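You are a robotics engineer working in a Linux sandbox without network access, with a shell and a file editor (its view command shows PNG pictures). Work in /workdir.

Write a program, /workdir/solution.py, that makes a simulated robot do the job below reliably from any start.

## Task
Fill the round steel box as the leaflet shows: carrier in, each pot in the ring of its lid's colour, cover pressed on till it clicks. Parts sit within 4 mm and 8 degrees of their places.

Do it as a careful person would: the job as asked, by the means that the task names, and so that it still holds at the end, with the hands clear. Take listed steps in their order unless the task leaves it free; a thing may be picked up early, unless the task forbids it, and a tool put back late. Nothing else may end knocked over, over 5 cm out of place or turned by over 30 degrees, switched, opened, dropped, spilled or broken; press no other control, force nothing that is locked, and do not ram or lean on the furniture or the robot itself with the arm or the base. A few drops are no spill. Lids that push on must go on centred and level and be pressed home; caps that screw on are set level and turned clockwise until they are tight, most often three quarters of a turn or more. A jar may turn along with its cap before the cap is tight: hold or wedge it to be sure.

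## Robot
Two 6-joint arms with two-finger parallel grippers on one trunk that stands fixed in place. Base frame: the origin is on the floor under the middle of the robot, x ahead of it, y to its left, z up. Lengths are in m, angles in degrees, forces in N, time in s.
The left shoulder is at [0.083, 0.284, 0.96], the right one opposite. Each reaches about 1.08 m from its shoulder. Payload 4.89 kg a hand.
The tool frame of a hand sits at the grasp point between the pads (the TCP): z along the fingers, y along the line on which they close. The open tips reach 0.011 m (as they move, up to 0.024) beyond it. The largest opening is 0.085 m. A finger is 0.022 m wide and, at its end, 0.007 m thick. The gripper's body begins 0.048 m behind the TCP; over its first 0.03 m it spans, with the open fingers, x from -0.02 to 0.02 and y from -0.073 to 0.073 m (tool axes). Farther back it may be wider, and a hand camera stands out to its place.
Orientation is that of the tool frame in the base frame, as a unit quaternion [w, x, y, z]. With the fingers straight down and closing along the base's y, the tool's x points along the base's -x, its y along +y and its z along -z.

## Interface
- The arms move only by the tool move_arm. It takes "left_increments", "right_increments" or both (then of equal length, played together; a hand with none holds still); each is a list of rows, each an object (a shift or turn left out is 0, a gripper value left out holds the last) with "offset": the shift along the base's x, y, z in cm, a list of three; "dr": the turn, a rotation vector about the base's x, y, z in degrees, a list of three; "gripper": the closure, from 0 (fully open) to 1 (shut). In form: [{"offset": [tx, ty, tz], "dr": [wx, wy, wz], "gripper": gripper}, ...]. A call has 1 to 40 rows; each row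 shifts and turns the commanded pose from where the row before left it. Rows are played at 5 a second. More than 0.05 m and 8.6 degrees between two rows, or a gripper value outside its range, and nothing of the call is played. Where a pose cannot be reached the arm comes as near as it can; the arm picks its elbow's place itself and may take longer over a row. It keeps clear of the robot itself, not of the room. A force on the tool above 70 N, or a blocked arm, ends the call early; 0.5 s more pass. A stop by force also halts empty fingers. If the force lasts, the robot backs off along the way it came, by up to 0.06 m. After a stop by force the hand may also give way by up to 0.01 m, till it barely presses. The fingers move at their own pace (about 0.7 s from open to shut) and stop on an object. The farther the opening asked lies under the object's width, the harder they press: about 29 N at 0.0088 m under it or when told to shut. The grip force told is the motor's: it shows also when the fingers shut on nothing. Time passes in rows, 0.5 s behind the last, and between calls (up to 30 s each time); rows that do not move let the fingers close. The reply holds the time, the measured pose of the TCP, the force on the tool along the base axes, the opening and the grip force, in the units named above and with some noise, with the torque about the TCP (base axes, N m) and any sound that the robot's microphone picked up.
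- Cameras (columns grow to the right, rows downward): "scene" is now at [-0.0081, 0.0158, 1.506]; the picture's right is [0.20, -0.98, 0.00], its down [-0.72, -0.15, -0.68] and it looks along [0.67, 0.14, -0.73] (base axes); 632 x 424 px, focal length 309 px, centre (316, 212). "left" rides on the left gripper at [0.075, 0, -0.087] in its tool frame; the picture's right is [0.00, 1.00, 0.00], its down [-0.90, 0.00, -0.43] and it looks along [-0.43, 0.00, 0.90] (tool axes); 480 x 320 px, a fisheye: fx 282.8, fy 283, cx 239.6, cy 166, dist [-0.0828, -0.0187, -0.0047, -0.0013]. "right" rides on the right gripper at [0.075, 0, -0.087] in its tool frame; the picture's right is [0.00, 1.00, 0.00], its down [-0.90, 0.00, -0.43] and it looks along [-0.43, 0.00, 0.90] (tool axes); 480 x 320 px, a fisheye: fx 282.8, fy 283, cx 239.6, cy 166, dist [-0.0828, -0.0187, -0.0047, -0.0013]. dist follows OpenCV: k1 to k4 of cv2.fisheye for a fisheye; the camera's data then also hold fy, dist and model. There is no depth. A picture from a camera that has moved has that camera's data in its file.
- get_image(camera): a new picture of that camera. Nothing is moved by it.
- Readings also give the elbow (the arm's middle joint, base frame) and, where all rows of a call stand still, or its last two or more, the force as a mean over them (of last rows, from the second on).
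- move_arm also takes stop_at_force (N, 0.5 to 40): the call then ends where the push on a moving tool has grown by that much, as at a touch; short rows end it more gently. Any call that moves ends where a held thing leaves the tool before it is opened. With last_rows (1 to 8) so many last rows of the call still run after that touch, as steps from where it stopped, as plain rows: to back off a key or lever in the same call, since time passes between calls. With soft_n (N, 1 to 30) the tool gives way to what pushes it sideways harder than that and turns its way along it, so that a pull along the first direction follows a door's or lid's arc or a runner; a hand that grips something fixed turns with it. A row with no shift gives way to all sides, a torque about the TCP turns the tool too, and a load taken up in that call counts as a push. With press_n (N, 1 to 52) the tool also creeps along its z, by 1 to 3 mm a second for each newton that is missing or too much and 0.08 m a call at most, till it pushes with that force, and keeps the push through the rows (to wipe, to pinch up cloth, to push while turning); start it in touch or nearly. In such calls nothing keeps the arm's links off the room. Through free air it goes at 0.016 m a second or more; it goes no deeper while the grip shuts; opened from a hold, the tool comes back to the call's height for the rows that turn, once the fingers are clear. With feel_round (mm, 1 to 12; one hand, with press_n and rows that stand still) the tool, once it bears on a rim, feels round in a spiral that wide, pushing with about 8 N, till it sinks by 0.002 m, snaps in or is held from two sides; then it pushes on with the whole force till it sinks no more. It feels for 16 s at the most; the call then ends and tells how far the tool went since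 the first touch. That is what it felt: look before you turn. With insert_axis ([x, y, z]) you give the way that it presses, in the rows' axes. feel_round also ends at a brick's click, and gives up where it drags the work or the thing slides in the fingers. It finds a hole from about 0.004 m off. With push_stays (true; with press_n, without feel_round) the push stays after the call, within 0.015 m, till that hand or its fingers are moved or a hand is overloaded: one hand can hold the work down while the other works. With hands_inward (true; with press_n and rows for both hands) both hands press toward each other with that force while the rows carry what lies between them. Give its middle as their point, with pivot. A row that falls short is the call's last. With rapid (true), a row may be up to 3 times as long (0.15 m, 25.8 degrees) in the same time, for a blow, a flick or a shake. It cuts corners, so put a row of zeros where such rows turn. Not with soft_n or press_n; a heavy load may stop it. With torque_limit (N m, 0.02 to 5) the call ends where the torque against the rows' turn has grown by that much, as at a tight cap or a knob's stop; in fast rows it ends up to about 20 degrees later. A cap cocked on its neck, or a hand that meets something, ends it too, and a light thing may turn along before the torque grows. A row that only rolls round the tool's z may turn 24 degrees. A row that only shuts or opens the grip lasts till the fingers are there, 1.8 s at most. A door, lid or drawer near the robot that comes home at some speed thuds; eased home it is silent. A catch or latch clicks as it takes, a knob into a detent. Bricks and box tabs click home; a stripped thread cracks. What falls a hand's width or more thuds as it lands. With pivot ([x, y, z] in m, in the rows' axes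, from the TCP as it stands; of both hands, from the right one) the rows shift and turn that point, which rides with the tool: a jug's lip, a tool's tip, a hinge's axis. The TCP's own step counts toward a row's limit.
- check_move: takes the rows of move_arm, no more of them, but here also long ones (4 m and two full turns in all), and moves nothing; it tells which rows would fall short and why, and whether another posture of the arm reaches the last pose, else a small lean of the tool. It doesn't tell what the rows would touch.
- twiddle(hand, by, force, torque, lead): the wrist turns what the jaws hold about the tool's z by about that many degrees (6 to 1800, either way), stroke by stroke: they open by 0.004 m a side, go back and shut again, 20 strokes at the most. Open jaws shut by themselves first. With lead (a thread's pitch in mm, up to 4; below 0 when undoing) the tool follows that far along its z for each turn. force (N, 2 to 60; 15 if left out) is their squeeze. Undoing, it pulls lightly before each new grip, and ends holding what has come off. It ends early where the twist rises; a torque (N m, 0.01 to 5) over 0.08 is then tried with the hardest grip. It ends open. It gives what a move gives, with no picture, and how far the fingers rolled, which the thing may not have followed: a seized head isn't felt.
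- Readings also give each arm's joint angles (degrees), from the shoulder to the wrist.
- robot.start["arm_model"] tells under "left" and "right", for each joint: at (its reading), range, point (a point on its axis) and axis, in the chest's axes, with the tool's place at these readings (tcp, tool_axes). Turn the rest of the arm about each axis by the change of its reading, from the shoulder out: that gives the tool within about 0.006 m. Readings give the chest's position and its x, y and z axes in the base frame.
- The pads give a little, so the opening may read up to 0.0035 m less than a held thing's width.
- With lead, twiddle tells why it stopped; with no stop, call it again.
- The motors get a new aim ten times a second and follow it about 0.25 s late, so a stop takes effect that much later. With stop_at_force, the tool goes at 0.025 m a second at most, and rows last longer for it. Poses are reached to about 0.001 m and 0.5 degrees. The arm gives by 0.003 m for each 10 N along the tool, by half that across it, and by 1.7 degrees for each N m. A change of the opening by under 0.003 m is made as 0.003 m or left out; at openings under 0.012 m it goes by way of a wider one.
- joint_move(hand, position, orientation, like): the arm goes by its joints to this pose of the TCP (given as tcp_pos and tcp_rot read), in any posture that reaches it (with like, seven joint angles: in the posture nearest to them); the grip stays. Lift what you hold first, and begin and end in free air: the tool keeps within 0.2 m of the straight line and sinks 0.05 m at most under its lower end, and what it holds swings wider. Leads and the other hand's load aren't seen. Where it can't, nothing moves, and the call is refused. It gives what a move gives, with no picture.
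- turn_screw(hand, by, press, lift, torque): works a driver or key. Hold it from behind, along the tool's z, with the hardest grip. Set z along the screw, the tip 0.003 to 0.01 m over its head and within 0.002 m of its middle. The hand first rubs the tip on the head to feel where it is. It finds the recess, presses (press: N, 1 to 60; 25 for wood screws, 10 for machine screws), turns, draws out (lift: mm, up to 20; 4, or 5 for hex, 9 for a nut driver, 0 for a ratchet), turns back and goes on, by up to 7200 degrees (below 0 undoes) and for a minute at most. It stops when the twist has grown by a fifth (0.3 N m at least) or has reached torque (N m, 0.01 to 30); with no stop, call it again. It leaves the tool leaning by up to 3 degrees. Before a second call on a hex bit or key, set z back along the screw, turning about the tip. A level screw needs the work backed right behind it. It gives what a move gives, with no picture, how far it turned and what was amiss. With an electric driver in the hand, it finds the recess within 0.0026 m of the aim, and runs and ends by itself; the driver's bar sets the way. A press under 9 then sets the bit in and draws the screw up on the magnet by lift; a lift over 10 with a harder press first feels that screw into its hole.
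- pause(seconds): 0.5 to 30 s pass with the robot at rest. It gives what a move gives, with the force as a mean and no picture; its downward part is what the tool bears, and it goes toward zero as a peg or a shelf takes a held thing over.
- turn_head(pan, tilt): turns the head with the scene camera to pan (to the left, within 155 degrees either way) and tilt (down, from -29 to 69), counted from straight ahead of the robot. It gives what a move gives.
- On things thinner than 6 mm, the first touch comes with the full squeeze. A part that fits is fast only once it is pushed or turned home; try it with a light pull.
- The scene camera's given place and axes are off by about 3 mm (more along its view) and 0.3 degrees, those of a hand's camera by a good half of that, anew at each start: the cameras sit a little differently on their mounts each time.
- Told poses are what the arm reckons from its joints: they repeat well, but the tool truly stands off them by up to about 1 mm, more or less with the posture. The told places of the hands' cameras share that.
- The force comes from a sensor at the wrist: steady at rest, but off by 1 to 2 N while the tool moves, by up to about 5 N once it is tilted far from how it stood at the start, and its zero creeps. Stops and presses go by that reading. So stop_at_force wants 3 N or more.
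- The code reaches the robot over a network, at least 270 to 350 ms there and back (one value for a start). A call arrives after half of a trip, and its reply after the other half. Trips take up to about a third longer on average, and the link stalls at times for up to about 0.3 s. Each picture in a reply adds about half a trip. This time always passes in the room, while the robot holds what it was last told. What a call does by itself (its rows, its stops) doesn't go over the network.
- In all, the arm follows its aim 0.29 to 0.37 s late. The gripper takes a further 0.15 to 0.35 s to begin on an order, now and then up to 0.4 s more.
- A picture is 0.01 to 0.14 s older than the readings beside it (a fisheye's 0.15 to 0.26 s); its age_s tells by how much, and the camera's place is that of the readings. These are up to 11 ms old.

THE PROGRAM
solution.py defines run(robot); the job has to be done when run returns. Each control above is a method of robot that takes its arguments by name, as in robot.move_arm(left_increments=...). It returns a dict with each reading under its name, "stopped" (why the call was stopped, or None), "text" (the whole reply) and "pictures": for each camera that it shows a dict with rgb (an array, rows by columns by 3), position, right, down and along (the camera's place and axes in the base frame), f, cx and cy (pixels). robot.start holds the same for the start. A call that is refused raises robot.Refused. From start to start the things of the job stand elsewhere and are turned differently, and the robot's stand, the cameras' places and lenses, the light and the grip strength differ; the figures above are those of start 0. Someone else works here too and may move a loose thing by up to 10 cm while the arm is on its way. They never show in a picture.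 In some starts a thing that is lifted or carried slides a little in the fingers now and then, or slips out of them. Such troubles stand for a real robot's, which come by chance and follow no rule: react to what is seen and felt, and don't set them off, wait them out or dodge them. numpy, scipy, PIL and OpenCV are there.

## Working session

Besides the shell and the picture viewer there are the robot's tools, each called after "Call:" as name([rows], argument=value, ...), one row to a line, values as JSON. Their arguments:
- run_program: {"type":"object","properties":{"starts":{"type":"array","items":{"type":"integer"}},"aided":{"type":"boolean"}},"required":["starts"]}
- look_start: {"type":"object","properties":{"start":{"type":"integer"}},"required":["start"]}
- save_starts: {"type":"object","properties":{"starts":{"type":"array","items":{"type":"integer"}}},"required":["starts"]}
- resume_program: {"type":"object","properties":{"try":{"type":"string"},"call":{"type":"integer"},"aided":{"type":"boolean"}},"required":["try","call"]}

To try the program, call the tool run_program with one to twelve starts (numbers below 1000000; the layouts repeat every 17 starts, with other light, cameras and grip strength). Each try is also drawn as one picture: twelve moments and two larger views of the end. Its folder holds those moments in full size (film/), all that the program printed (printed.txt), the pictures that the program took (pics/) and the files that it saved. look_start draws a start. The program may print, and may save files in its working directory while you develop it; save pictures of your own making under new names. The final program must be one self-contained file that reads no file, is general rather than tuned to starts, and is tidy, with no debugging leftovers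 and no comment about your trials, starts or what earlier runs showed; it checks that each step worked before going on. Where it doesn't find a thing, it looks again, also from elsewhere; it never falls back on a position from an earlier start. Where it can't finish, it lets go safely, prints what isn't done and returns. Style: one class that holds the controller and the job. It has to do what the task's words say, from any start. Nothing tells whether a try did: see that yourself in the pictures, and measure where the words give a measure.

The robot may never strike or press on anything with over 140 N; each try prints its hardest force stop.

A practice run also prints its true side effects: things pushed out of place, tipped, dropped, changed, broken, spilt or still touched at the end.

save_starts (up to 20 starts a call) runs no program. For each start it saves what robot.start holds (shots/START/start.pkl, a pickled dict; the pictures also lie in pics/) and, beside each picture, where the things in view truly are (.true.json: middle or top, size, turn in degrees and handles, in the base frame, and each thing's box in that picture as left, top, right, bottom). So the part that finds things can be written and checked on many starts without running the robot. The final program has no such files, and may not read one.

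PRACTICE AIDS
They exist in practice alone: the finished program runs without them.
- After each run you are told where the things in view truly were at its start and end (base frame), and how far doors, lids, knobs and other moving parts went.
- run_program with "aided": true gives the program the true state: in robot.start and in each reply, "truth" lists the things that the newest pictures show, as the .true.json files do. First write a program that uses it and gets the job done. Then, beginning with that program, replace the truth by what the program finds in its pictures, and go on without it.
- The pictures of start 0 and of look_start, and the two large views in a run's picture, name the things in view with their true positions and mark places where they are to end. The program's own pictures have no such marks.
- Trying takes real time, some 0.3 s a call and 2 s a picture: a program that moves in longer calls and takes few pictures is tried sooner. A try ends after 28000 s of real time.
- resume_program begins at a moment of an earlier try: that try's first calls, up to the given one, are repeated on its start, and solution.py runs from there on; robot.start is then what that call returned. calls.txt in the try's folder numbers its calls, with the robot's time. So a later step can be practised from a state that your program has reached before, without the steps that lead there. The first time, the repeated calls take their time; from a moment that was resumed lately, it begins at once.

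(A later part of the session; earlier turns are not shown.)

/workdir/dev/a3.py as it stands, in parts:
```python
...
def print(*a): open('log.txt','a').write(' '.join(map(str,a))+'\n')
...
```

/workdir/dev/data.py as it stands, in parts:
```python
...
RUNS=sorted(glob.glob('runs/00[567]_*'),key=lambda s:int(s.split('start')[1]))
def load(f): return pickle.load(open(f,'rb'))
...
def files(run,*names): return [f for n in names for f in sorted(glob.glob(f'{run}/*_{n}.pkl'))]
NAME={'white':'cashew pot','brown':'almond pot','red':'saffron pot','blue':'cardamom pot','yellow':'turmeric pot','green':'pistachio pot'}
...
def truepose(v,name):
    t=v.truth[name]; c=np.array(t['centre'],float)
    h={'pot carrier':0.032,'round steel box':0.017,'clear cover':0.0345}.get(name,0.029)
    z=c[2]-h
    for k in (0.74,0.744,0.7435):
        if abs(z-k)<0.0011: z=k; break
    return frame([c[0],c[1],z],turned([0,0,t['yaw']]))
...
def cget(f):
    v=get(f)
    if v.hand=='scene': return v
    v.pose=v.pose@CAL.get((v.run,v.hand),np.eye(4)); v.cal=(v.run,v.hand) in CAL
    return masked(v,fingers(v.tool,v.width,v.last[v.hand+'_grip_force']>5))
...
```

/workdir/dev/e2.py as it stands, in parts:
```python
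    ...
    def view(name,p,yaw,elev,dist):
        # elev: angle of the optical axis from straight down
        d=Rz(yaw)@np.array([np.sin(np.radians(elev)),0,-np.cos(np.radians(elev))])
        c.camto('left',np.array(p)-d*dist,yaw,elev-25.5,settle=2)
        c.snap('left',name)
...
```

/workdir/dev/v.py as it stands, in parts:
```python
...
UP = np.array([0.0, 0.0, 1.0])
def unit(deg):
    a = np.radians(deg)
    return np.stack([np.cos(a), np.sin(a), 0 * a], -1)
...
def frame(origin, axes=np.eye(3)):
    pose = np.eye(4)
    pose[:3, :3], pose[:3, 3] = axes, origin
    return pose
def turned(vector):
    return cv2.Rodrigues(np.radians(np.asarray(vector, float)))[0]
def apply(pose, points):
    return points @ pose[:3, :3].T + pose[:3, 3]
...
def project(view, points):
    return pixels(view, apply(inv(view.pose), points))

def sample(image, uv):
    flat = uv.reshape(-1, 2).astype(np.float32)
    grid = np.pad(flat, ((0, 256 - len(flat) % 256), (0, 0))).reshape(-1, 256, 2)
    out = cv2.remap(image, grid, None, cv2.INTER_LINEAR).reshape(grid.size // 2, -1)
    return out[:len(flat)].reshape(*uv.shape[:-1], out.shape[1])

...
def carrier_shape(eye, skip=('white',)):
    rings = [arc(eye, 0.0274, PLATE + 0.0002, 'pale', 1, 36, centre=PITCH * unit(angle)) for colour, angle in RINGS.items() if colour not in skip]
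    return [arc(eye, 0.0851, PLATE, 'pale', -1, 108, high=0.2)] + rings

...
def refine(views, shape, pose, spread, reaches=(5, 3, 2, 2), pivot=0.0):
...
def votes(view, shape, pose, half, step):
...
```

```bash
cd /workdir && cat >> dev/v.py <<'E'

def candidates(view, shape, pose, half, step, most, least=0.25):
    score = votes(view, shape, pose, half, step)
    peaks = np.argwhere((score == ndimage.maximum_filter(score, 7)) & (score > least))
    peaks = peaks[np.argsort(-score[tuple(peaks.T)])][:most]
    return [(score[j, i], pose @ frame([(i - len(score) // 2) * step, (j - len(score) // 2) * step, 0])) for j, i in peaks]
E
cat > dev/c8.py <<'E'
from data import *
import collections,time
R=collections.defaultdict(list)
all6=lambda eye:carrier_shape(eye,())
for run in RUNS:
    for f in files(run,'scene0','survey0','survey1'):
        v=cget(f); key=f.split('_')[-1][:-4]
        c=np.array(v.truth['round steel box']['centre'])*[1,1,0]+[-0.04,-0.04,0.74]
        for name,shape,yaws in [('pot carrier',all6,range(0,60,12)),('round steel box',box_shape,[0]),('clear cover',cover_shape,[0])]:
            t0=time.time()
            cs=sorted([x for y in yaws for x in candidates(v,shape,frame(c,turned([0,0,y])),0.4,0.003,4,0.1)],key=lambda x:-x[0])[:6]
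            T=truepose(v,name); tv=fv=ts=fs=0; cnt=0
            for s,P in cs:
                r=refine([v],shape,P,[.01,.01,0,0,0,10*(len(yaws)>1)],(3,2,2))
                if np.linalg.norm((r.pose-T)[:2,3])<0.012: 
                    if r.share>ts: tv=max(tv,s); ts=r.share; cnt=r.count
                elif r.count>60: fv=max(fv,s); fs=max(fs,r.share)
            R[key,name].append([tv,fv,ts,fs,cnt,time.time()-t0])
for k,e in R.items():
    e=np.array(e); print(k,'t',e[:,5].mean().round(2))
    for i,n in enumerate(['vote+','vote-','share+','share-']): print('   ',n,' '.join('%2d'%min(99,x*100) for x in e[:,i]))
E
time python dev/c8.py
```

```text
('scene0', 'pot carrier') t 0.65
    vote+ 66  0 74 74 70 71  0 70 74 77 69 68 76  0 68 73 72
    vote- 34 75 33 35 35 34 76 34 37 39 36 34 35 78 34 35 42
    share+ 70  0 71 72 72 69  0 68 69 78 74 73 73  0 67 61 71
    share- 34 69 38 41 39 38 66 32 39 42 37 37 41 65 32 32 48
('scene0', 'round steel box') t 0.25
    vote+ 93  0 94 94 96 85  0 93 94 94 92 95 96  0 95 92 94
    vote- 63 94 64 63 65 71 91 74 65 57 72 59 63 95 76 83 66
    share+ 87  0 84 88 76 84  0 84 90 88 91 94 90  0 88 83 84
    share- 49 85 44 53 51 43 70 48 43 53 46 51 55 70 41 49 51
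('scene0', 'clear cover') t 0.38
    vote+ 61 67 63 62 65 56 57 58 61 70 64 66 63 60 61 57 64
    vote- 45 47 47 44 45 44 48 51 46 47 44 46 48 49 47 44 48
    share+ 64 71 67 70 71 57 60 64 60 73 74 75 71 70 62 58 73
    share- 36 35 38 36 40 42 34 37 35 38 42 34 38 44 30 40 39
('survey0', 'pot carrier') t 0.88
    vote+ 72 80 79 80 70 80 80 72 78 79 71 70 82 77 72 73 73
    vote- 28 36 35 38 45 30 36 41 31 38 37 46 29 45 35 40 44
    share+ 79 76 76 77 72 83 77 76 76 76 65 76 81 71 73 60 73
    share- 27 36 41 49 41 32 44 45 32 47 28 53 36 40 47 34 41
('survey0', 'round steel box') t 0.27
    vote+ 94 97 96 94 94 94 96 95 95 95 90 93 93 94 95 94 94
    vote- 72 49 63 60 57 64 60 46 72 59 51 58 61 57 61 59 51
    share+ 85 92 90 86 87 90 89 90 80 86 87 86 89 75 80 73 81
    share- 48 41 35 56 50 42 46 43 44 56 46 54 36 57 35 32 46
('survey0', 'clear cover') t 0.39
    vote+ 44 49  0 46 35 45  0 35 43 37 58 37 35 36  0 29 35
    vote- 39 43 38 40 45 41 36 40 38 38 48 40 37 42 38 44 44
    share+ 66 75  0 83 69 74  0 68 61 74 64 72 66 70  0 57 71
    share- 35 33 32 34 35 30 32 34 32 35 28 30 31 35 34 30 31
('survey1', 'pot carrier') t 0.8
    vote+ 66 78 75 75 64 76 75 71 73 74 64 67 76 75 65 71 66
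    vote- 35 45 40 39 34 41 38 35 44 38 39 38 39 32 32 35 30
    share+ 67 74 67 75 66 74 70 74 65 73 57 69 75 66 65 54 67
    share- 41 49 31 38 32 43 34 34 40 45 38 40 37 28 32 29 33
('survey1', 'round steel box') t 0.25
    vote+ 95 95 91 94 95 88 93 90 94 96 79 94 90 88 91 89 92
    vote- 56 60 53 57 53 55 60 54 58 56 50 59 50 50 56 54 57
    share+ 93 96 88 91 94 90 92 93 89 94 85 93 90 88 85 82 93
    share- 54 55 54 46 53 57 55 55 52 48 51 59 40 42 48 50 58
('survey1', 'clear cover') t 0.38
    vote+ 64 70 68 71 62 67 63 68 61 70 63 65 66 60 68 63 66
    vote- 39 39 42 41 44 40 38 44 44 42 43 42 44 41 40 44 43
    share+ 74 77 77 78 69 75 75 78 70 79 65 74 76 70 70 68 72
    share- 33 33 38 34 32 41 34 36 38 41 33 34 37 34 36 29 42
real	1m13.950s
user	1m14.907s
sys	0m1.890s
```

```bash
cd /workdir && cat >> dev/v.py <<'E'

LID = np.array([(x, y, 0.058) for x in np.arange(-0.02, 0.0201, 0.001) for y in np.arange(-0.02, 0.0201, 0.001) if np.hypot(x, y) < 0.0205])

def lid_features(view, pose):
    uv = project(view, apply(pose, LID))
    seen = sample(view.clear, uv)[:, 0] > 0.99
    if seen.mean() < 0.7:
        return None
    points, rgb = LID[seen], sample(view.rgb, uv[seen])
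    best = None
    for way in unit(np.arange(0, 180, 10)):
        across, along = np.abs(points @ way), np.abs(points @ np.cross(UP, way))
        lid = rgb[across > 0.0095]
        colour = np.median(lid, 0)
        level = np.linalg.norm(colour)
        odd = np.linalg.norm(rgb - colour, axis=1) / level
        plain, marked = odd[across > 0.0095].mean(), odd[(across < 0.005) & (along < 0.017)].mean()
        if best is None or marked - plain > best[0] - best[1]:
            best = marked, plain, colour, rgb[(across < 0.006) & (along < 0.019)]
    marked, plain, colour, label = best
    paper = label[label.min(1) >= np.percentile(label.min(1), 75)].mean(0)
    return marked, plain, colour, paper
E
cat > dev/c9.py <<'E'
from data import *
import collections,time
rows=[]
for run in RUNS:
    for f in files(run,'scene0','survey0','survey1','green_hover','red_hover','yellow_hover','yellow_left','brown_left','white_hover'):
        v=cget(f); key=f.split('_')[-1][:-4].rstrip('01')
        c=np.array(v.truth['round steel box']['centre'])*[1,1,0]+[-0.04,-0.04,0.74]; half=0.42
        if key in('hover','left'): c=v.tool[:3,3]*[1,1,0]+0.74*UP; half=0.16
        if key=='left': c[2]+=0.004
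        t0=time.time(); found=set()
        for s,P in candidates(v,pot_shape,frame(c),half,0.002,30,0.2):
            r=refine([v],pot_shape,P,[.005,.005],(3,2))
            ft=lid_features(v,r.pose)
            if ft is None: continue
            d={k:np.linalg.norm((truepose(v,n)-r.pose)[:2,3]) for k,n in NAME.items()}; k=min(d,key=d.get)
            lab=k if d[k]<(0.02 if key=='scene' else 0.006) else ('near' if d[k]<0.035 else 'none')
            found.add(lab)
            rows.append(dict(key=key,lab=lab,vote=s,share=r.share,count=r.count,marked=ft[0],plain=ft[1],colour=ft[2],paper=ft[3],f=f,pose=r.pose,d=d[k]))
        for k,n in NAME.items():
            if k not in found and lid_features(v,truepose(v,n)) is not None and np.abs((truepose(v,n)[:2,3]-c[:2])).max()<half: rows.append(dict(key=key,lab='missed',f=f,k=k))
    print(round(time.time()-t0,2),end=' ')
pickle.dump(rows,open('dev/pots.pkl','wb'))
E
time python dev/c9.py; cat > dev/c10.py <<'E'
from data import *
rows=load('dev/pots.pkl')
for key in ('scene','survey','hover','left'):
    print('==',key,'missed',[(r['f'][9:-4],r['k']) for r in rows if r['key']==key and r['lab']=='missed'][:8],sum(r['key']==key and r['lab']=='missed' for r in rows))
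    for lab in list(NAME)+['near','none']:
        R=[r for r in rows if r['key']==key and r['lab']==lab]
        if not R: continue
        q=lambda f:'[%s]'%' '.join('%.2f'%x for x in np.percentile([f(r) for r in R],[0,50,100]))
        L=lambda r:np.log(r['colour']/r['paper'])
        print(f'{lab:6s}',len(R),'sh',q(lambda r:r['share']),'mk',q(lambda r:r['marked']),'pl',q(lambda r:r['plain']),'ratio',q(lambda r:r['marked']/r['plain']),'rgb',*[q(lambda r:(r['colour']/r['paper'])[i]) for i in range(3)])
E
python dev/c10.py
```

```text
0.23 0.2 0.2 0.3 0.22 0.22 0.23 0.27 0.27 0.27 0.21 0.22 0.22 0.2 0.21 0.22 0.19 == scene missed [] 0
white  17 sh [0.39 0.59 0.74] mk [0.10 0.15 0.30] pl [0.02 0.09 0.32] ratio [0.92 1.51 9.98] rgb [0.71 1.00 1.05] [0.70 1.00 1.05] [0.72 0.99 1.05]
brown  17 sh [0.55 0.69 0.84] mk [0.79 0.98 1.30] pl [0.05 0.09 0.11] ratio [7.27 10.67 27.52] rgb [0.46 0.55 0.61] [0.34 0.43 0.50] [0.27 0.36 0.43]
red    18 sh [0.55 0.75 0.86] mk [0.28 0.86 1.08] pl [0.04 0.09 0.13] ratio [2.23 9.44 25.04] rgb [0.64 0.68 0.73] [0.28 0.37 0.62] [0.26 0.35 0.49]
blue   17 sh [0.78 0.92 0.99] mk [0.58 0.69 0.86] pl [0.07 0.09 0.11] ratio [5.54 8.05 10.07] rgb [0.37 0.46 0.55] [0.47 0.52 0.56] [0.66 0.69 0.71]
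yellow 17 sh [0.59 0.71 0.84] mk [0.22 0.33 0.44] pl [0.04 0.05 0.08] ratio [3.50 6.83 11.78] rgb [0.92 0.95 0.97] [0.78 0.83 0.86] [0.34 0.42 0.57]
green  17 sh [0.72 0.83 0.91] mk [0.62 0.77 0.92] pl [0.05 0.09 0.12] ratio [5.89 8.93 13.18] rgb [0.45 0.48 0.57] [0.60 0.63 0.66] [0.42 0.48 0.55]
near   15 sh [0.50 0.59 0.74] mk [0.11 0.22 0.48] pl [0.07 0.14 0.35] ratio [1.00 1.23 1.68] rgb [0.57 0.86 1.09] [0.41 0.78 1.02] [0.27 0.62 1.01]
none   392 sh [0.29 0.62 0.89] mk [0.06 0.21 0.58] pl [0.03 0.14 0.51] ratio [0.49 1.38 7.03] rgb [0.49 0.90 1.38] [0.44 0.89 1.49] [0.34 0.87 1.53]
== survey missed [('start8/002_survey0', 'brown')] 1
white  33 sh [0.35 0.78 0.90] mk [0.09 0.16 0.20] pl [0.01 0.02 0.08] ratio [1.18 9.36 23.29] rgb [0.96 0.99 1.03] [0.95 1.00 1.04] [0.93 1.02 1.04]
brown  33 sh [0.57 0.69 0.78] mk [0.48 1.21 1.41] pl [0.02 0.03 0.05] ratio [11.39 36.69 73.52] rgb [0.47 0.51 0.67] [0.32 0.36 0.58] [0.23 0.27 0.56]
red    34 sh [0.57 0.70 0.88] mk [0.45 1.04 1.17] pl [0.02 0.03 0.08] ratio [11.17 30.97 50.12] rgb [0.67 0.71 0.79] [0.23 0.27 0.54] [0.22 0.26 0.56]
blue   33 sh [0.68 0.76 0.92] mk [0.40 0.65 0.92] pl [0.03 0.05 0.07] ratio [6.10 13.79 31.47] rgb [0.24 0.35 0.56] [0.42 0.49 0.64] [0.72 0.78 0.87]
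yellow 34 sh [0.61 0.80 0.94] mk [0.27 0.50 0.56] pl [0.02 0.03 0.04] ratio [7.43 19.01 30.59] rgb [0.93 0.96 1.01] [0.77 0.79 0.89] [0.22 0.25 0.53]
green  33 sh [0.59 0.72 0.84] mk [0.38 0.96 1.09] pl [0.02 0.04 0.06] ratio [9.49 27.43 52.21] rgb [0.30 0.35 0.59] [0.55 0.59 0.75] [0.35 0.40 0.66]
near   63 sh [0.28 0.44 0.64] mk [0.08 0.33 0.67] pl [0.07 0.24 0.49] ratio [0.71 1.33 2.73] rgb [0.34 0.77 1.42] [0.29 0.62 1.28] [0.26 0.47 1.82]
none   409 sh [0.09 0.51 0.83] mk [0.01 0.21 1.90] pl [0.01 0.18 0.54] ratio [0.34 1.26 10.37] rgb [0.23 0.89 1.44] [0.23 0.86 1.60] [0.21 0.83 1.98]
== hover missed [] 0
white  20 sh [0.83 0.95 0.99] mk [0.18 0.22 0.25] pl [0.01 0.01 0.04] ratio [6.20 15.32 28.50] rgb [0.93 0.95 0.97] [0.95 0.97 0.98] [0.99 1.02 1.03]
brown  14 sh [0.51 0.74 0.90] mk [0.62 1.29 1.35] pl [0.02 0.03 0.07] ratio [12.28 36.95 68.45] rgb [0.45 0.47 0.59] [0.31 0.32 0.50] [0.22 0.25 0.49]
red    30 sh [0.65 0.91 1.00] mk [0.36 1.06 1.15] pl [0.02 0.04 0.11] ratio [8.28 24.43 47.04] rgb [0.63 0.69 0.82] [0.23 0.24 0.57] [0.22 0.24 0.63]
blue   17 sh [0.58 0.82 0.98] mk [0.44 0.68 0.94] pl [0.02 0.04 0.09] ratio [7.05 17.74 44.96] rgb [0.25 0.33 0.48] [0.40 0.47 0.58] [0.70 0.76 0.85]
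yellow 33 sh [0.69 0.94 1.00] mk [0.26 0.55 0.64] pl [0.02 0.04 0.11] ratio [3.93 14.09 30.07] rgb [0.89 0.92 1.00] [0.72 0.75 0.87] [0.18 0.22 0.61]
green  18 sh [0.89 0.96 0.99] mk [0.90 1.02 1.10] pl [0.03 0.05 0.09] ratio [11.49 19.66 38.51] rgb [0.26 0.27 0.30] [0.52 0.53 0.54] [0.33 0.35 0.38]
near   225 sh [0.15 0.30 0.61] mk [0.06 0.39 2.82] pl [0.04 0.25 0.87] ratio [0.86 1.48 5.19] rgb [0.25 0.72 2.05] [0.13 0.65 1.95] [0.08 0.51 2.33]
none   886 sh [0.09 0.29 0.64] mk [0.01 0.19 1.78] pl [0.01 0.12 0.98] ratio [0.43 1.44 8.93] rgb [0.27 0.87 2.56] [0.28 0.84 2.44] [0.18 0.83 2.33]
== left missed [('start10/053_yellow_left', 'brown'), ('start10/053_yellow_left', 'red')] 2
white  12 sh [0.63 0.70 0.82] mk [0.18 0.24 0.30] pl [0.01 0.04 0.07] ratio [3.81 6.00 18.43] rgb [0.84 0.94 1.07] [0.86 0.95 1.10] [0.89 0.99 1.16]
brown  33 sh [0.35 0.76 0.94] mk [0.67 1.31 1.46] pl [0.02 0.04 0.35] ratio [1.89 31.72 71.44] rgb [0.44 0.46 0.48] [0.29 0.31 0.33] [0.21 0.23 0.26]
red    15 sh [0.70 0.79 0.84] mk [0.96 0.99 1.05] pl [0.02 0.03 0.06] ratio [15.91 33.18 51.24] rgb [0.69 0.71 0.72] [0.26 0.28 0.29] [0.26 0.30 0.31]
blue   16 sh [0.69 0.91 0.96] mk [0.87 0.93 0.98] pl [0.01 0.02 0.03] ratio [28.70 49.48 80.94] rgb [0.22 0.23 0.24] [0.39 0.40 0.41] [0.72 0.73 0.74]
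yellow 16 sh [0.42 0.86 0.89] mk [0.54 0.58 0.62] pl [0.01 0.04 0.05] ratio [11.23 16.16 62.66] rgb [0.90 0.91 0.93] [0.73 0.74 0.76] [0.19 0.20 0.22]
green  30 sh [0.36 0.69 0.78] mk [0.98 1.07 1.15] pl [0.02 0.03 0.06] ratio [18.42 35.66 75.70] rgb [0.25 0.28 0.30] [0.51 0.53 0.55] [0.33 0.35 0.37]
near   260 sh [0.15 0.33 0.52] mk [0.09 0.47 1.21] pl [0.08 0.34 0.68] ratio [0.93 1.39 7.11] rgb [0.26 0.62 2.28] [0.26 0.59 1.91] [0.21 0.53 2.93]
none   280 sh [0.15 0.38 1.00] mk [0.04 0.28 1.27] pl [0.01 0.20 0.54] ratio [0.59 1.45 11.67] rgb [0.35 0.78 1.77] [0.36 0.72 1.79] [0.29 0.73 1.85]
real	1m13.290s
user	1m12.894s
sys	0m0.806s
```

```bash
cd /workdir && cat > dev/c10.py <<'E'
from data import *
import collections
rows=load('dev/pots.pkl')
D={'brown':(0.54,0.69,0.77),'red':(0.30,0.74,0.73),'blue':(0.77,0.60,0.27),'yellow':(0.09,0.26,0.79),'green':(0.73,0.47,0.65),'white':(0.04,0.03,0)}
def cls(r):
    d=1-r['colour']/r['paper']; e={}
    for k,v in D.items():
        v=np.array(v); e[k]=np.linalg.norm(d-v*np.clip(d@v/(v@v),0.4,1.15))
    k=min(e,key=e.get); return k,e[k]
for key in ('scene','survey','hover','left'):
    print('==',key); c=collections.Counter(); E=collections.defaultdict(list)
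    for r in rows:
        if r['key']!=key or r['lab']=='missed': continue
        k,e=cls(r); p=r['paper']; sat=(p.max()-p.min())/p.max()
        ok=r['share']>0.45 and r['marked']>max(3*r['plain'],0.08) and e<(0.2 if k=='white' else 0.1) and sat<0.3 and p.mean()>0.4
        if r['lab'] in D: E[r['lab']].append([e,sat,p.mean()])
        if (ok and k!=r['lab']) or (not ok and r['lab'] in D and r['lab']!='white'): print('  ',ok,r['f'][9:-4],r['lab'],k,'e',round(e,2),'sh %.2f mk %.2f pl %.2f sat %.2f br %.2f d %.3f'%(r['share'],r['marked'],r['plain'],sat,p.mean(),r['d']))
        if r['lab']=='white': c[ok]+=1
    print('white',dict(c),{k:(np.max(v,0)[:2].round(2).tolist(),np.min(v,0)[2].round(2).item()) for k,v in E.items()})
E
python dev/c10.py
```

```text
== scene
   True start0/001_scene0 none white e 0.19 sh 0.69 mk 0.26 pl 0.08 sat 0.11 br 0.80 d 0.391
   False start0/001_scene0 red brown e 0.08 sh 0.60 mk 0.28 pl 0.12 sat 0.13 br 1.11 d 0.014
   True start1/001_scene0 none brown e 0.04 sh 0.63 mk 0.18 pl 0.06 sat 0.23 br 0.71 d 0.201
   False start3/001_scene0 blue blue e 0.11 sh 0.85 mk 0.76 pl 0.09 sat 0.08 br 1.37 d 0.003
   False start4/001_scene0 blue blue e 0.11 sh 0.82 mk 0.64 pl 0.09 sat 0.10 br 1.33 d 0.003
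   False start5/001_scene0 blue blue e 0.13 sh 0.95 mk 0.73 pl 0.09 sat 0.02 br 1.26 d 0.006
   False start6/001_scene0 blue blue e 0.14 sh 0.95 mk 0.58 pl 0.10 sat 0.12 br 1.19 d 0.014
   True start6/001_scene0 none white e 0.19 sh 0.56 mk 0.21 pl 0.07 sat 0.06 br 0.77 d 0.392
   False start8/001_scene0 blue blue e 0.12 sh 0.78 mk 0.65 pl 0.10 sat 0.12 br 1.32 d 0.004
   False start10/001_scene0 blue blue e 0.12 sh 0.86 mk 0.66 pl 0.09 sat 0.05 br 1.32 d 0.009
   False start11/001_scene0 blue blue e 0.11 sh 0.87 mk 0.74 pl 0.08 sat 0.06 br 1.31 d 0.002
   False start12/001_scene0 blue blue e 0.12 sh 0.92 mk 0.74 pl 0.08 sat 0.06 br 1.34 d 0.007
   False start13/001_scene0 blue blue e 0.14 sh 0.92 mk 0.70 pl 0.11 sat 0.05 br 1.24 d 0.009
   False start14/001_scene0 blue blue e 0.12 sh 0.98 mk 0.64 pl 0.09 sat 0.13 br 1.29 d 0.006
   True start14/001_scene0 red brown e 0.08 sh 0.75 mk 0.57 pl 0.13 sat 0.09 br 1.22 d 0.008
   False start15/001_scene0 blue blue e 0.16 sh 0.99 mk 0.67 pl 0.11 sat 0.03 br 1.24 d 0.007
   False start16/001_scene0 blue blue e 0.11 sh 0.92 mk 0.69 pl 0.09 sat 0.02 br 1.32 d 0.011
   True start16/001_scene0 none white e 0.08 sh 0.70 mk 0.22 pl 0.07 sat 0.17 br 0.81 d 0.367
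white {np.False_: 14, np.True_: 3} {'blue': ([0.16, 0.19], 1.19), 'green': ([0.09, 0.11], 1.06), 'yellow': ([0.05, 0.28], 0.97), 'white': ([0.15, 0.09], 1.04), 'brown': ([0.03, 0.11], 1.08), 'red': ([0.08, 0.2], 1.08)}
== survey
   True start4/003_survey1 none white e 0.11 sh 0.46 mk 0.16 pl 0.05 sat 0.07 br 0.94 d 0.153
   True start7/002_survey0 none brown e 0.04 sh 0.60 mk 0.38 pl 0.11 sat 0.10 br 1.18 d 0.178
   True start8/002_survey0 none brown e 0.06 sh 0.48 mk 0.69 pl 0.21 sat 0.07 br 1.35 d 0.190
   True start9/003_survey1 none brown e 0.03 sh 0.68 mk 1.70 pl 0.54 sat 0.05 br 1.38 d 0.250
   True start9/003_survey1 none brown e 0.03 sh 0.68 mk 1.71 pl 0.51 sat 0.05 br 1.38 d 0.250
   True start12/002_survey0 none white e 0.04 sh 0.51 mk 0.16 pl 0.04 sat 0.04 br 1.24 d 0.314
   True start13/003_survey1 none white e 0.06 sh 0.58 mk 0.32 pl 0.11 sat 0.11 br 0.69 d 0.369
white {np.True_: 29, np.False_: 4} {'green': ([0.03, 0.1], 1.23), 'yellow': ([0.09, 0.17], 1.12), 'blue': ([0.04, 0.14], 1.4), 'red': ([0.04, 0.15], 1.12), 'white': ([0.08, 0.12], 1.04), 'brown': ([0.04, 0.11], 1.26)}
== hover
   True start5/012_green_hover none white e 0.18 sh 0.46 mk 0.24 pl 0.06 sat 0.16 br 0.92 d 0.142
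white {np.True_: 20} {'red': ([0.05, 0.15], 1.08), 'blue': ([0.05, 0.09], 1.14), 'green': ([0.02, 0.14], 1.31), 'white': ([0.03, 0.14], 1.14), 'yellow': ([0.05, 0.17], 1.08), 'brown': ([0.05, 0.12], 1.05)}
== left
   False start10/053_yellow_left yellow yellow e 0.0 sh 0.42 mk 0.57 pl 0.04 sat 0.11 br 1.32 d 0.001
   False start10/053_yellow_left green green e 0.01 sh 0.43 mk 1.08 pl 0.04 sat 0.10 br 1.10 d 0.003
   False start10/032_brown_left green green e 0.01 sh 0.36 mk 1.09 pl 0.06 sat 0.13 br 0.99 d 0.003
   True start10/032_brown_left near brown e 0.02 sh 0.45 mk 1.21 pl 0.37 sat 0.09 br 1.17 d 0.025
   False start10/032_brown_left brown brown e 0.01 sh 0.35 mk 0.67 pl 0.35 sat 0.10 br 1.21 d 0.003
white {np.True_: 10, np.False_: 2} {'brown': ([0.01, 0.13], 1.21), 'white': ([0.21, 0.09], 1.11), 'green': ([0.02, 0.13], 0.99), 'yellow': ([0.02, 0.14], 1.32), 'blue': ([0.01, 0.12], 1.34), 'red': ([0.02, 0.14], 1.38)}
```

```bash
cd /workdir && python - <<'E'
import pickle,glob
d=pickle.load(open('runs/007_start8/061_cover_pressed.pkl','rb'))['last']; print(d.keys()); print(d['stopped']); print(d['text'])
d=pickle.load(open(glob.glob('runs/007_start7/*_lost.pkl')[0],'rb'))['last']; print(d['text'][:300])
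E
grep -h -E "left the tool" runs/00[567]*/log.txt | cut -c1-260; grep -h -B3 -A9 "LOST pot" runs/007_start10/log.txt | cut -c1-200 | head -30; grep -h -E " (touch|press) " runs/007_start8/log.txt | cut -c1-220 | tail -4; head -5 runs/007_start8/calls.txt | cut -c1-200; ls runs/007_start8/pics | head -4
```

```text
dict_keys(['stopped', 'text', 'time', 'left_tcp_pos', 'left_tcp_rot', 'left_force', 'left_ft_torque', 'left_grip_width', 'left_grip_force', 'left_joint angles', 'left_elbow', 'right_tcp_pos', 'right_tcp_rot', 'right_force', 'right_ft_torque', 'right_grip_width', 'right_grip_force', 'right_joint angles', 'right_elbow', "left joints allow a turn about the tool's z of", 'chest position', 'chest axes', 'head pan, tilt', 'heard', 'stopped in row 12 (left hand)'])
stopped in row 12 (left hand): the force on the tool changed by as much as was asked; the commanded pose now lies on the row's line, as far along as the tool got
time: 254.4
left_tcp_pos: [0.7899, 0.2032, 0.8423]
left_tcp_rot: [-0.161, -0.375, 0.911, -0.066]
left_force: [0.0, -0.7, 2.8]
left_ft_torque: [0.12, 0.05, -0.07]
left_grip_width: 0.0276
left_grip_force: 28.5
left_joint angles: [1.8, 50.6, 0.0, 59.7, 96.2, 75.7, 44.8]
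left_elbow: [0.3882, 0.4031, 1.2301]
right_tcp_pos: [0.3805, -0.4194, 1.0497]
right_tcp_rot: [0.001, 0.0, 1.0, 0.0]
right_force: [-0.6, -0.2, 1.0]
right_ft_torque: [0.03, -0.08, 0.02]
right_grip_width: 0.0851
right_grip_force: 0.1
right_joint angles: [-24.7, -27.9, 0.0, 124.3, 96.5, 89.9, -24.7]
right_elbow: [-0.118, -0.3309, 1.336]
left joints allow a turn about the tool's z of: [220.0, -130.0]
chest position: [0.0001, -0.0002, 0.9599]
chest axes: [[1.0, 0.0, 0.0], [0.0, 1.0, 0.0], [0.0, 0.0, 1.0]]
head pan, tilt: [13.2, 46.4]
heard: snap
stopped in row 12 (left hand): the force on the tool changed by as much as was asked; the commanded pose now lies on the row's line, as far along as the tool got
time: 125.4
left_tcp_pos: [0.8155, -0.1146, 0.8753]
left_tcp_rot: [0.057, 0.761, -0.642, 0.068]
left_force: [0.4, -0.2, -0.8]
left_mean force: [0.36, -0.21, -0.69]
left_ft_torque: [0.02, 0.05, -0.03]
left_grip_width: 0.0848
left_grip_force: 0.1
left_joint angles: [24.7, 68.1, 0.0, 24.1, 98.0, 81.6, 
  31.3 carry      left [0.873 0.135 0.855] 45 0 err [-50.5  43.2   0.6] F [0.6, -0.1, 0.3] T [0.0, 0.07, 0.02] w 0.0 31.5 stopped in row 7 (left hand): the held thing left the tool; the comman 
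 115.6 lift       left [0.758 0.076 0.876] 50 0 err [ 0.1  0.6 -0.3] F [-0.1, 0.7, 0.1] T [-0.09, -0.01, -0.02] w 0.0 11.1 stopped in row 6 (left hand): the held thing left the tool; the comman 
 123.2 lift       left [ 0.8156 -0.1149  0.876 ] 100 -10 err [-0.1  0.3 -0.8] F [0.4, -0.3, -0.7] T [0.03, 0.06, -0.02] w 0.0 24.1 stopped in row 6 (left hand): the held thing left the tool; the comman 
  28.8 lift       left [0.707 0.276 0.855] 58 0 err [-0.1 -0.3  0.3] F [0.1, 0.2, -1.2] T [-0.02, 0.01, 0.0] w 0.0216 42.9  
   inhand lifted [  0.1  -0.7 -34.3] 0 -90.0
  31.3 carry      left [0.873 0.135 0.855] 45 0 err [-50.5  43.2   0.6] F [0.6, -0.1, 0.3] T [0.0, 0.07, 0.02] w 0.0 31.5 stopped in row 7 (left hand): the held thing left the tool; the comman 
LOST pot carrier
  33.5 grip 0.085 0.0848 0.1 F [0.6, -1.0, 0.0] None
  35.6            left [0.8225 0.1782 0.95  ] 49 0 err [ 0.2 -0.2  0.1] F [-0.6, -0.4, -0.6] T [0.06, -0.09, -0.01] w 0.0848 0.1  
LOSTAT {'name': 'pot carrier', 'centre': [0.774, 0.218, 0.783], 'size': [0.17, 0.17, 0.064], 'yaw': -37.0, 'tilt': 8, 'foot_top_z': [0.738, 0.828]}
plan (0.5, 'left', 40, 45, 0)
  39.3 hover      left [ 0.791 -0.022  0.864] 40 0 err [-0.1 -0.4 -0.3] F [-0.5, 0.4, -0.2] T [-0.05, -0.08, 0.02] w 0.0748 0.2  
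  41.3 near       left [ 0.791 -0.022  0.824] 40 0 err [-0.3 -0.4 -0.4] F [0.1, 0.3, 0.0] T [-0.06, 0.02, 0.02] w 0.0748 0.0  
  43.6 down       left [ 0.791 -0.022  0.794] 40 0 err [-0.1 -0.6  0.2] F [0.1, -0.2, -0.5] T [0.03, 0.01, 0.01] w 0.0748 0.1  
  46.4 grip 0 0.0463 42.6 F [-0.1, 0.4, -0.2] None
   inhand held [  0.1   0.5 -25.5] 0 -118.0
 191.4 touch      left [0.7463 0.1611 0.7997] 25 10 err [0.6 0.3 4.1] F [0.0, -0.7, 1.7] T [0.08, -0.02, 0.02] w 0.0464 28.8 stopped in row 7 (left hand): the force on the tool changed by as much 
 219.7 touch      left [0.734  0.215  0.7945] 70 0 err [0.4 0.2 3.5] F [0.8, -0.3, 1.1] T [0.04, 0.08, -0.01] w 0.0464 28.7 stopped in row 6 (left hand): the force on the tool changed by as much 
 250.5 touch      left [0.7896 0.2028 0.8337] 45 -20 err [-0.1  0.4  9.9] F [1.0, -0.1, 1.5] T [0.01, 0.08, -0.03] w 0.0276 29.0 stopped in row 18 (left hand): the force on the tool changed by as muc 
 254.4 press      left [0.7895 0.2032 0.8316] 45 -20 err [ 0.4  0.  10.7] F [0.0, -0.7, 2.8] T [0.12, 0.05, -0.07] w 0.0276 28.5 stopped in row 12 (left hand): the force on the tool changed by as muc ['heard: snap']
1 3.2 s move_arm
2 5.8 s move_arm
3 6.1 s get_image
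4 9.8 s move_arm
5 10.2 s get_image
000_left.json
000_left.png
000_right.json
000_right.png
```

```bash
cd /workdir && for s in 8 9 12; do grep -h -A4 " press " runs/007_start$s/log.txt | grep -v "^{" | cut -c1-150; done; python - <<'E'
import pickle,glob
for n in ('cover_touch','cover_pressed','cover_left'):
    d=pickle.load(open(glob.glob('runs/007_start8/*_%s.pkl'%n)[0],'rb')); print(n,d['last']['left_tcp_pos'],d['pic']['position'],d['last'].get('heard'))
E
grep -h -A2 " touch " runs/007_start8/log.txt | cut -c1-130 | head -12
```

```text
 254.4 press      left [0.7895 0.2032 0.8316] 45 -20 err [ 0.4  0.  10.7] F [0.0, -0.7, 2.8] T [0.12, 0.05, -0.07] w 0.0276 28.5 stopped in row 12 (le
 256.5 grip 0.05 0.0496 0.0 F [0.8, -0.3, 1.0] None
 258.5 leave      left [0.7896 0.2028 0.9037] 45 -20 err [-0.6 -0.2 -0.7] F [-0.2, 0.1, 0.5] T [-0.02, -0.02, -0.01] w 0.0496 0.1  
 274.3 press      right [0.7166 0.0588 0.8324] 45 0 err [-0.3  0.5 10.9] F [0.1, -0.2, 1.8] T [0.03, 0.18, 0.01] w 0.0276 24.9 stopped in row 12 (righ
 276.5 grip 0.05 0.0496 0.1 F [-0.4, 0.2, 0.6] None
 278.4 leave      right [0.7161 0.059  0.9038] 45 0 err [-0.2 -0.9 -0.2] F [-0.6, 0.5, 0.2] T [-0.08, -0.07, -0.02] w 0.0496 0.0  
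 267.6 press      right [0.7506 0.0917 0.8326] 45 10 err [-0.1  0.3 10.9] F [-4.6, -0.2, 17.3] T [-0.05, 0.05, 0.01] w 0.028 27.9  ['heard: snap']
 270.6 grip 0.05 0.05 0.0 F [-0.2, -0.1, 0.2] None
 272.5 leave      right [0.7504 0.0918 0.9039] 45 10 err [  0.2  -0.3 -10.8] F [-0.4, -1.0, -0.3] T [0.16, -0.08, -0.02] w 0.05 0.0  
cover_touch [0.7895, 0.2032, 0.8436] [0.7589 0.1746 0.9506] None
cover_pressed [0.7899, 0.2032, 0.8423] [0.7591 0.1741 0.949 ] snap
cover_left [0.789, 0.2026, 0.903] [0.7585 0.1739 1.0102] None
  38.7 touch      left [0.7866 0.2    0.8054] 45 0 err [0.9 0.2 3.3] F [-1.2, -0.5, 2.4] T [0.03, -0.1, 0.01] w 0.0217 28.8 stoppe
   inhand set [  0.5   0.8 -32.7] 0 -90.0
  41.0 grip 0.05 0.0503 0.0 F [-0.3, -0.4, 0.8] None
--
  68.9 touch      left [0.7732 0.2542 0.7992] 45 0 err [-0.   0.1  4.7] F [0.3, -0.2, 1.0] T [0.03, 0.0, 0.03] w 0.0464 29.3 stopp
  70.5 grip 0.055 0.0553 0.1 F [0.2, -0.4, 0.5] None
  72.4 leave      left [0.7732 0.2542 0.8732] 45 0 err [0.3 0.6 0. ] F [0.6, -0.6, -0.1] T [0.08, 0.08, -0.01] w 0.0553 0.0  
--
 131.8 touch      left [0.8439 0.1913 0.7942] 70 -25 err [ 0.7 -0.1  4.2] F [-0.2, 0.4, 2.8] T [0.0, -0.05, 0.04] w 0.0467 28.1 st
 133.4 grip 0.055 0.0553 0.1 F [0.0, 0.7, 1.7] None
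 135.3 leave      left [0.8439 0.1913 0.8682] 70 -25 err [-0.5 -0.2 -0.1] F [0.2, 0.5, 0.6] T [-0.06, 0.04, -0.03] w 0.0553 0.0  
--
```

```bash
cd /workdir && python - <<'E'
import json,glob
import numpy as np
for i in range(17):
    T={}
    for f in glob.glob(f'shots/{i}/**/*.true.json',recursive=True):
        d=json.load(open(f)); d=d if isinstance(d,list) else d.get('things',d)
        for x in d: T[x['name']]=x
    g=lambda n,k:T[n][k] if n in T else None
    b=np.array(g('round steel box','centre') or [0,0,0]); l=np.array(g('leaflet','centre'))
    print(i,g('round steel box','yaw'),g('leaflet','yaw'),g('pot carrier','yaw'),((l-b)@[.7071,.7071,0]).round(3),((l-b)@[.7071,-.7071,0]).round(3),end=' | ')
print(T['leaflet'])
E
```

```text
0 -45.0 -46.0 -30.0 0.232 -0.0 | 1 -45.0 -44.0 -24.0 0.234 -0.019 | 2 -45.0 -46.0 -25.0 0.228 0.017 | 3 -50.0 -45.0 -24.0 0.244 -0.025 | 4 -46.0 -45.0 -19.0 0.245 -0.006 | Traceback (most recent call last):
  File "<stdin>", line 10, in <module>
TypeError: unsupported operand type(s) for -: 'NoneType' and 'float'
```

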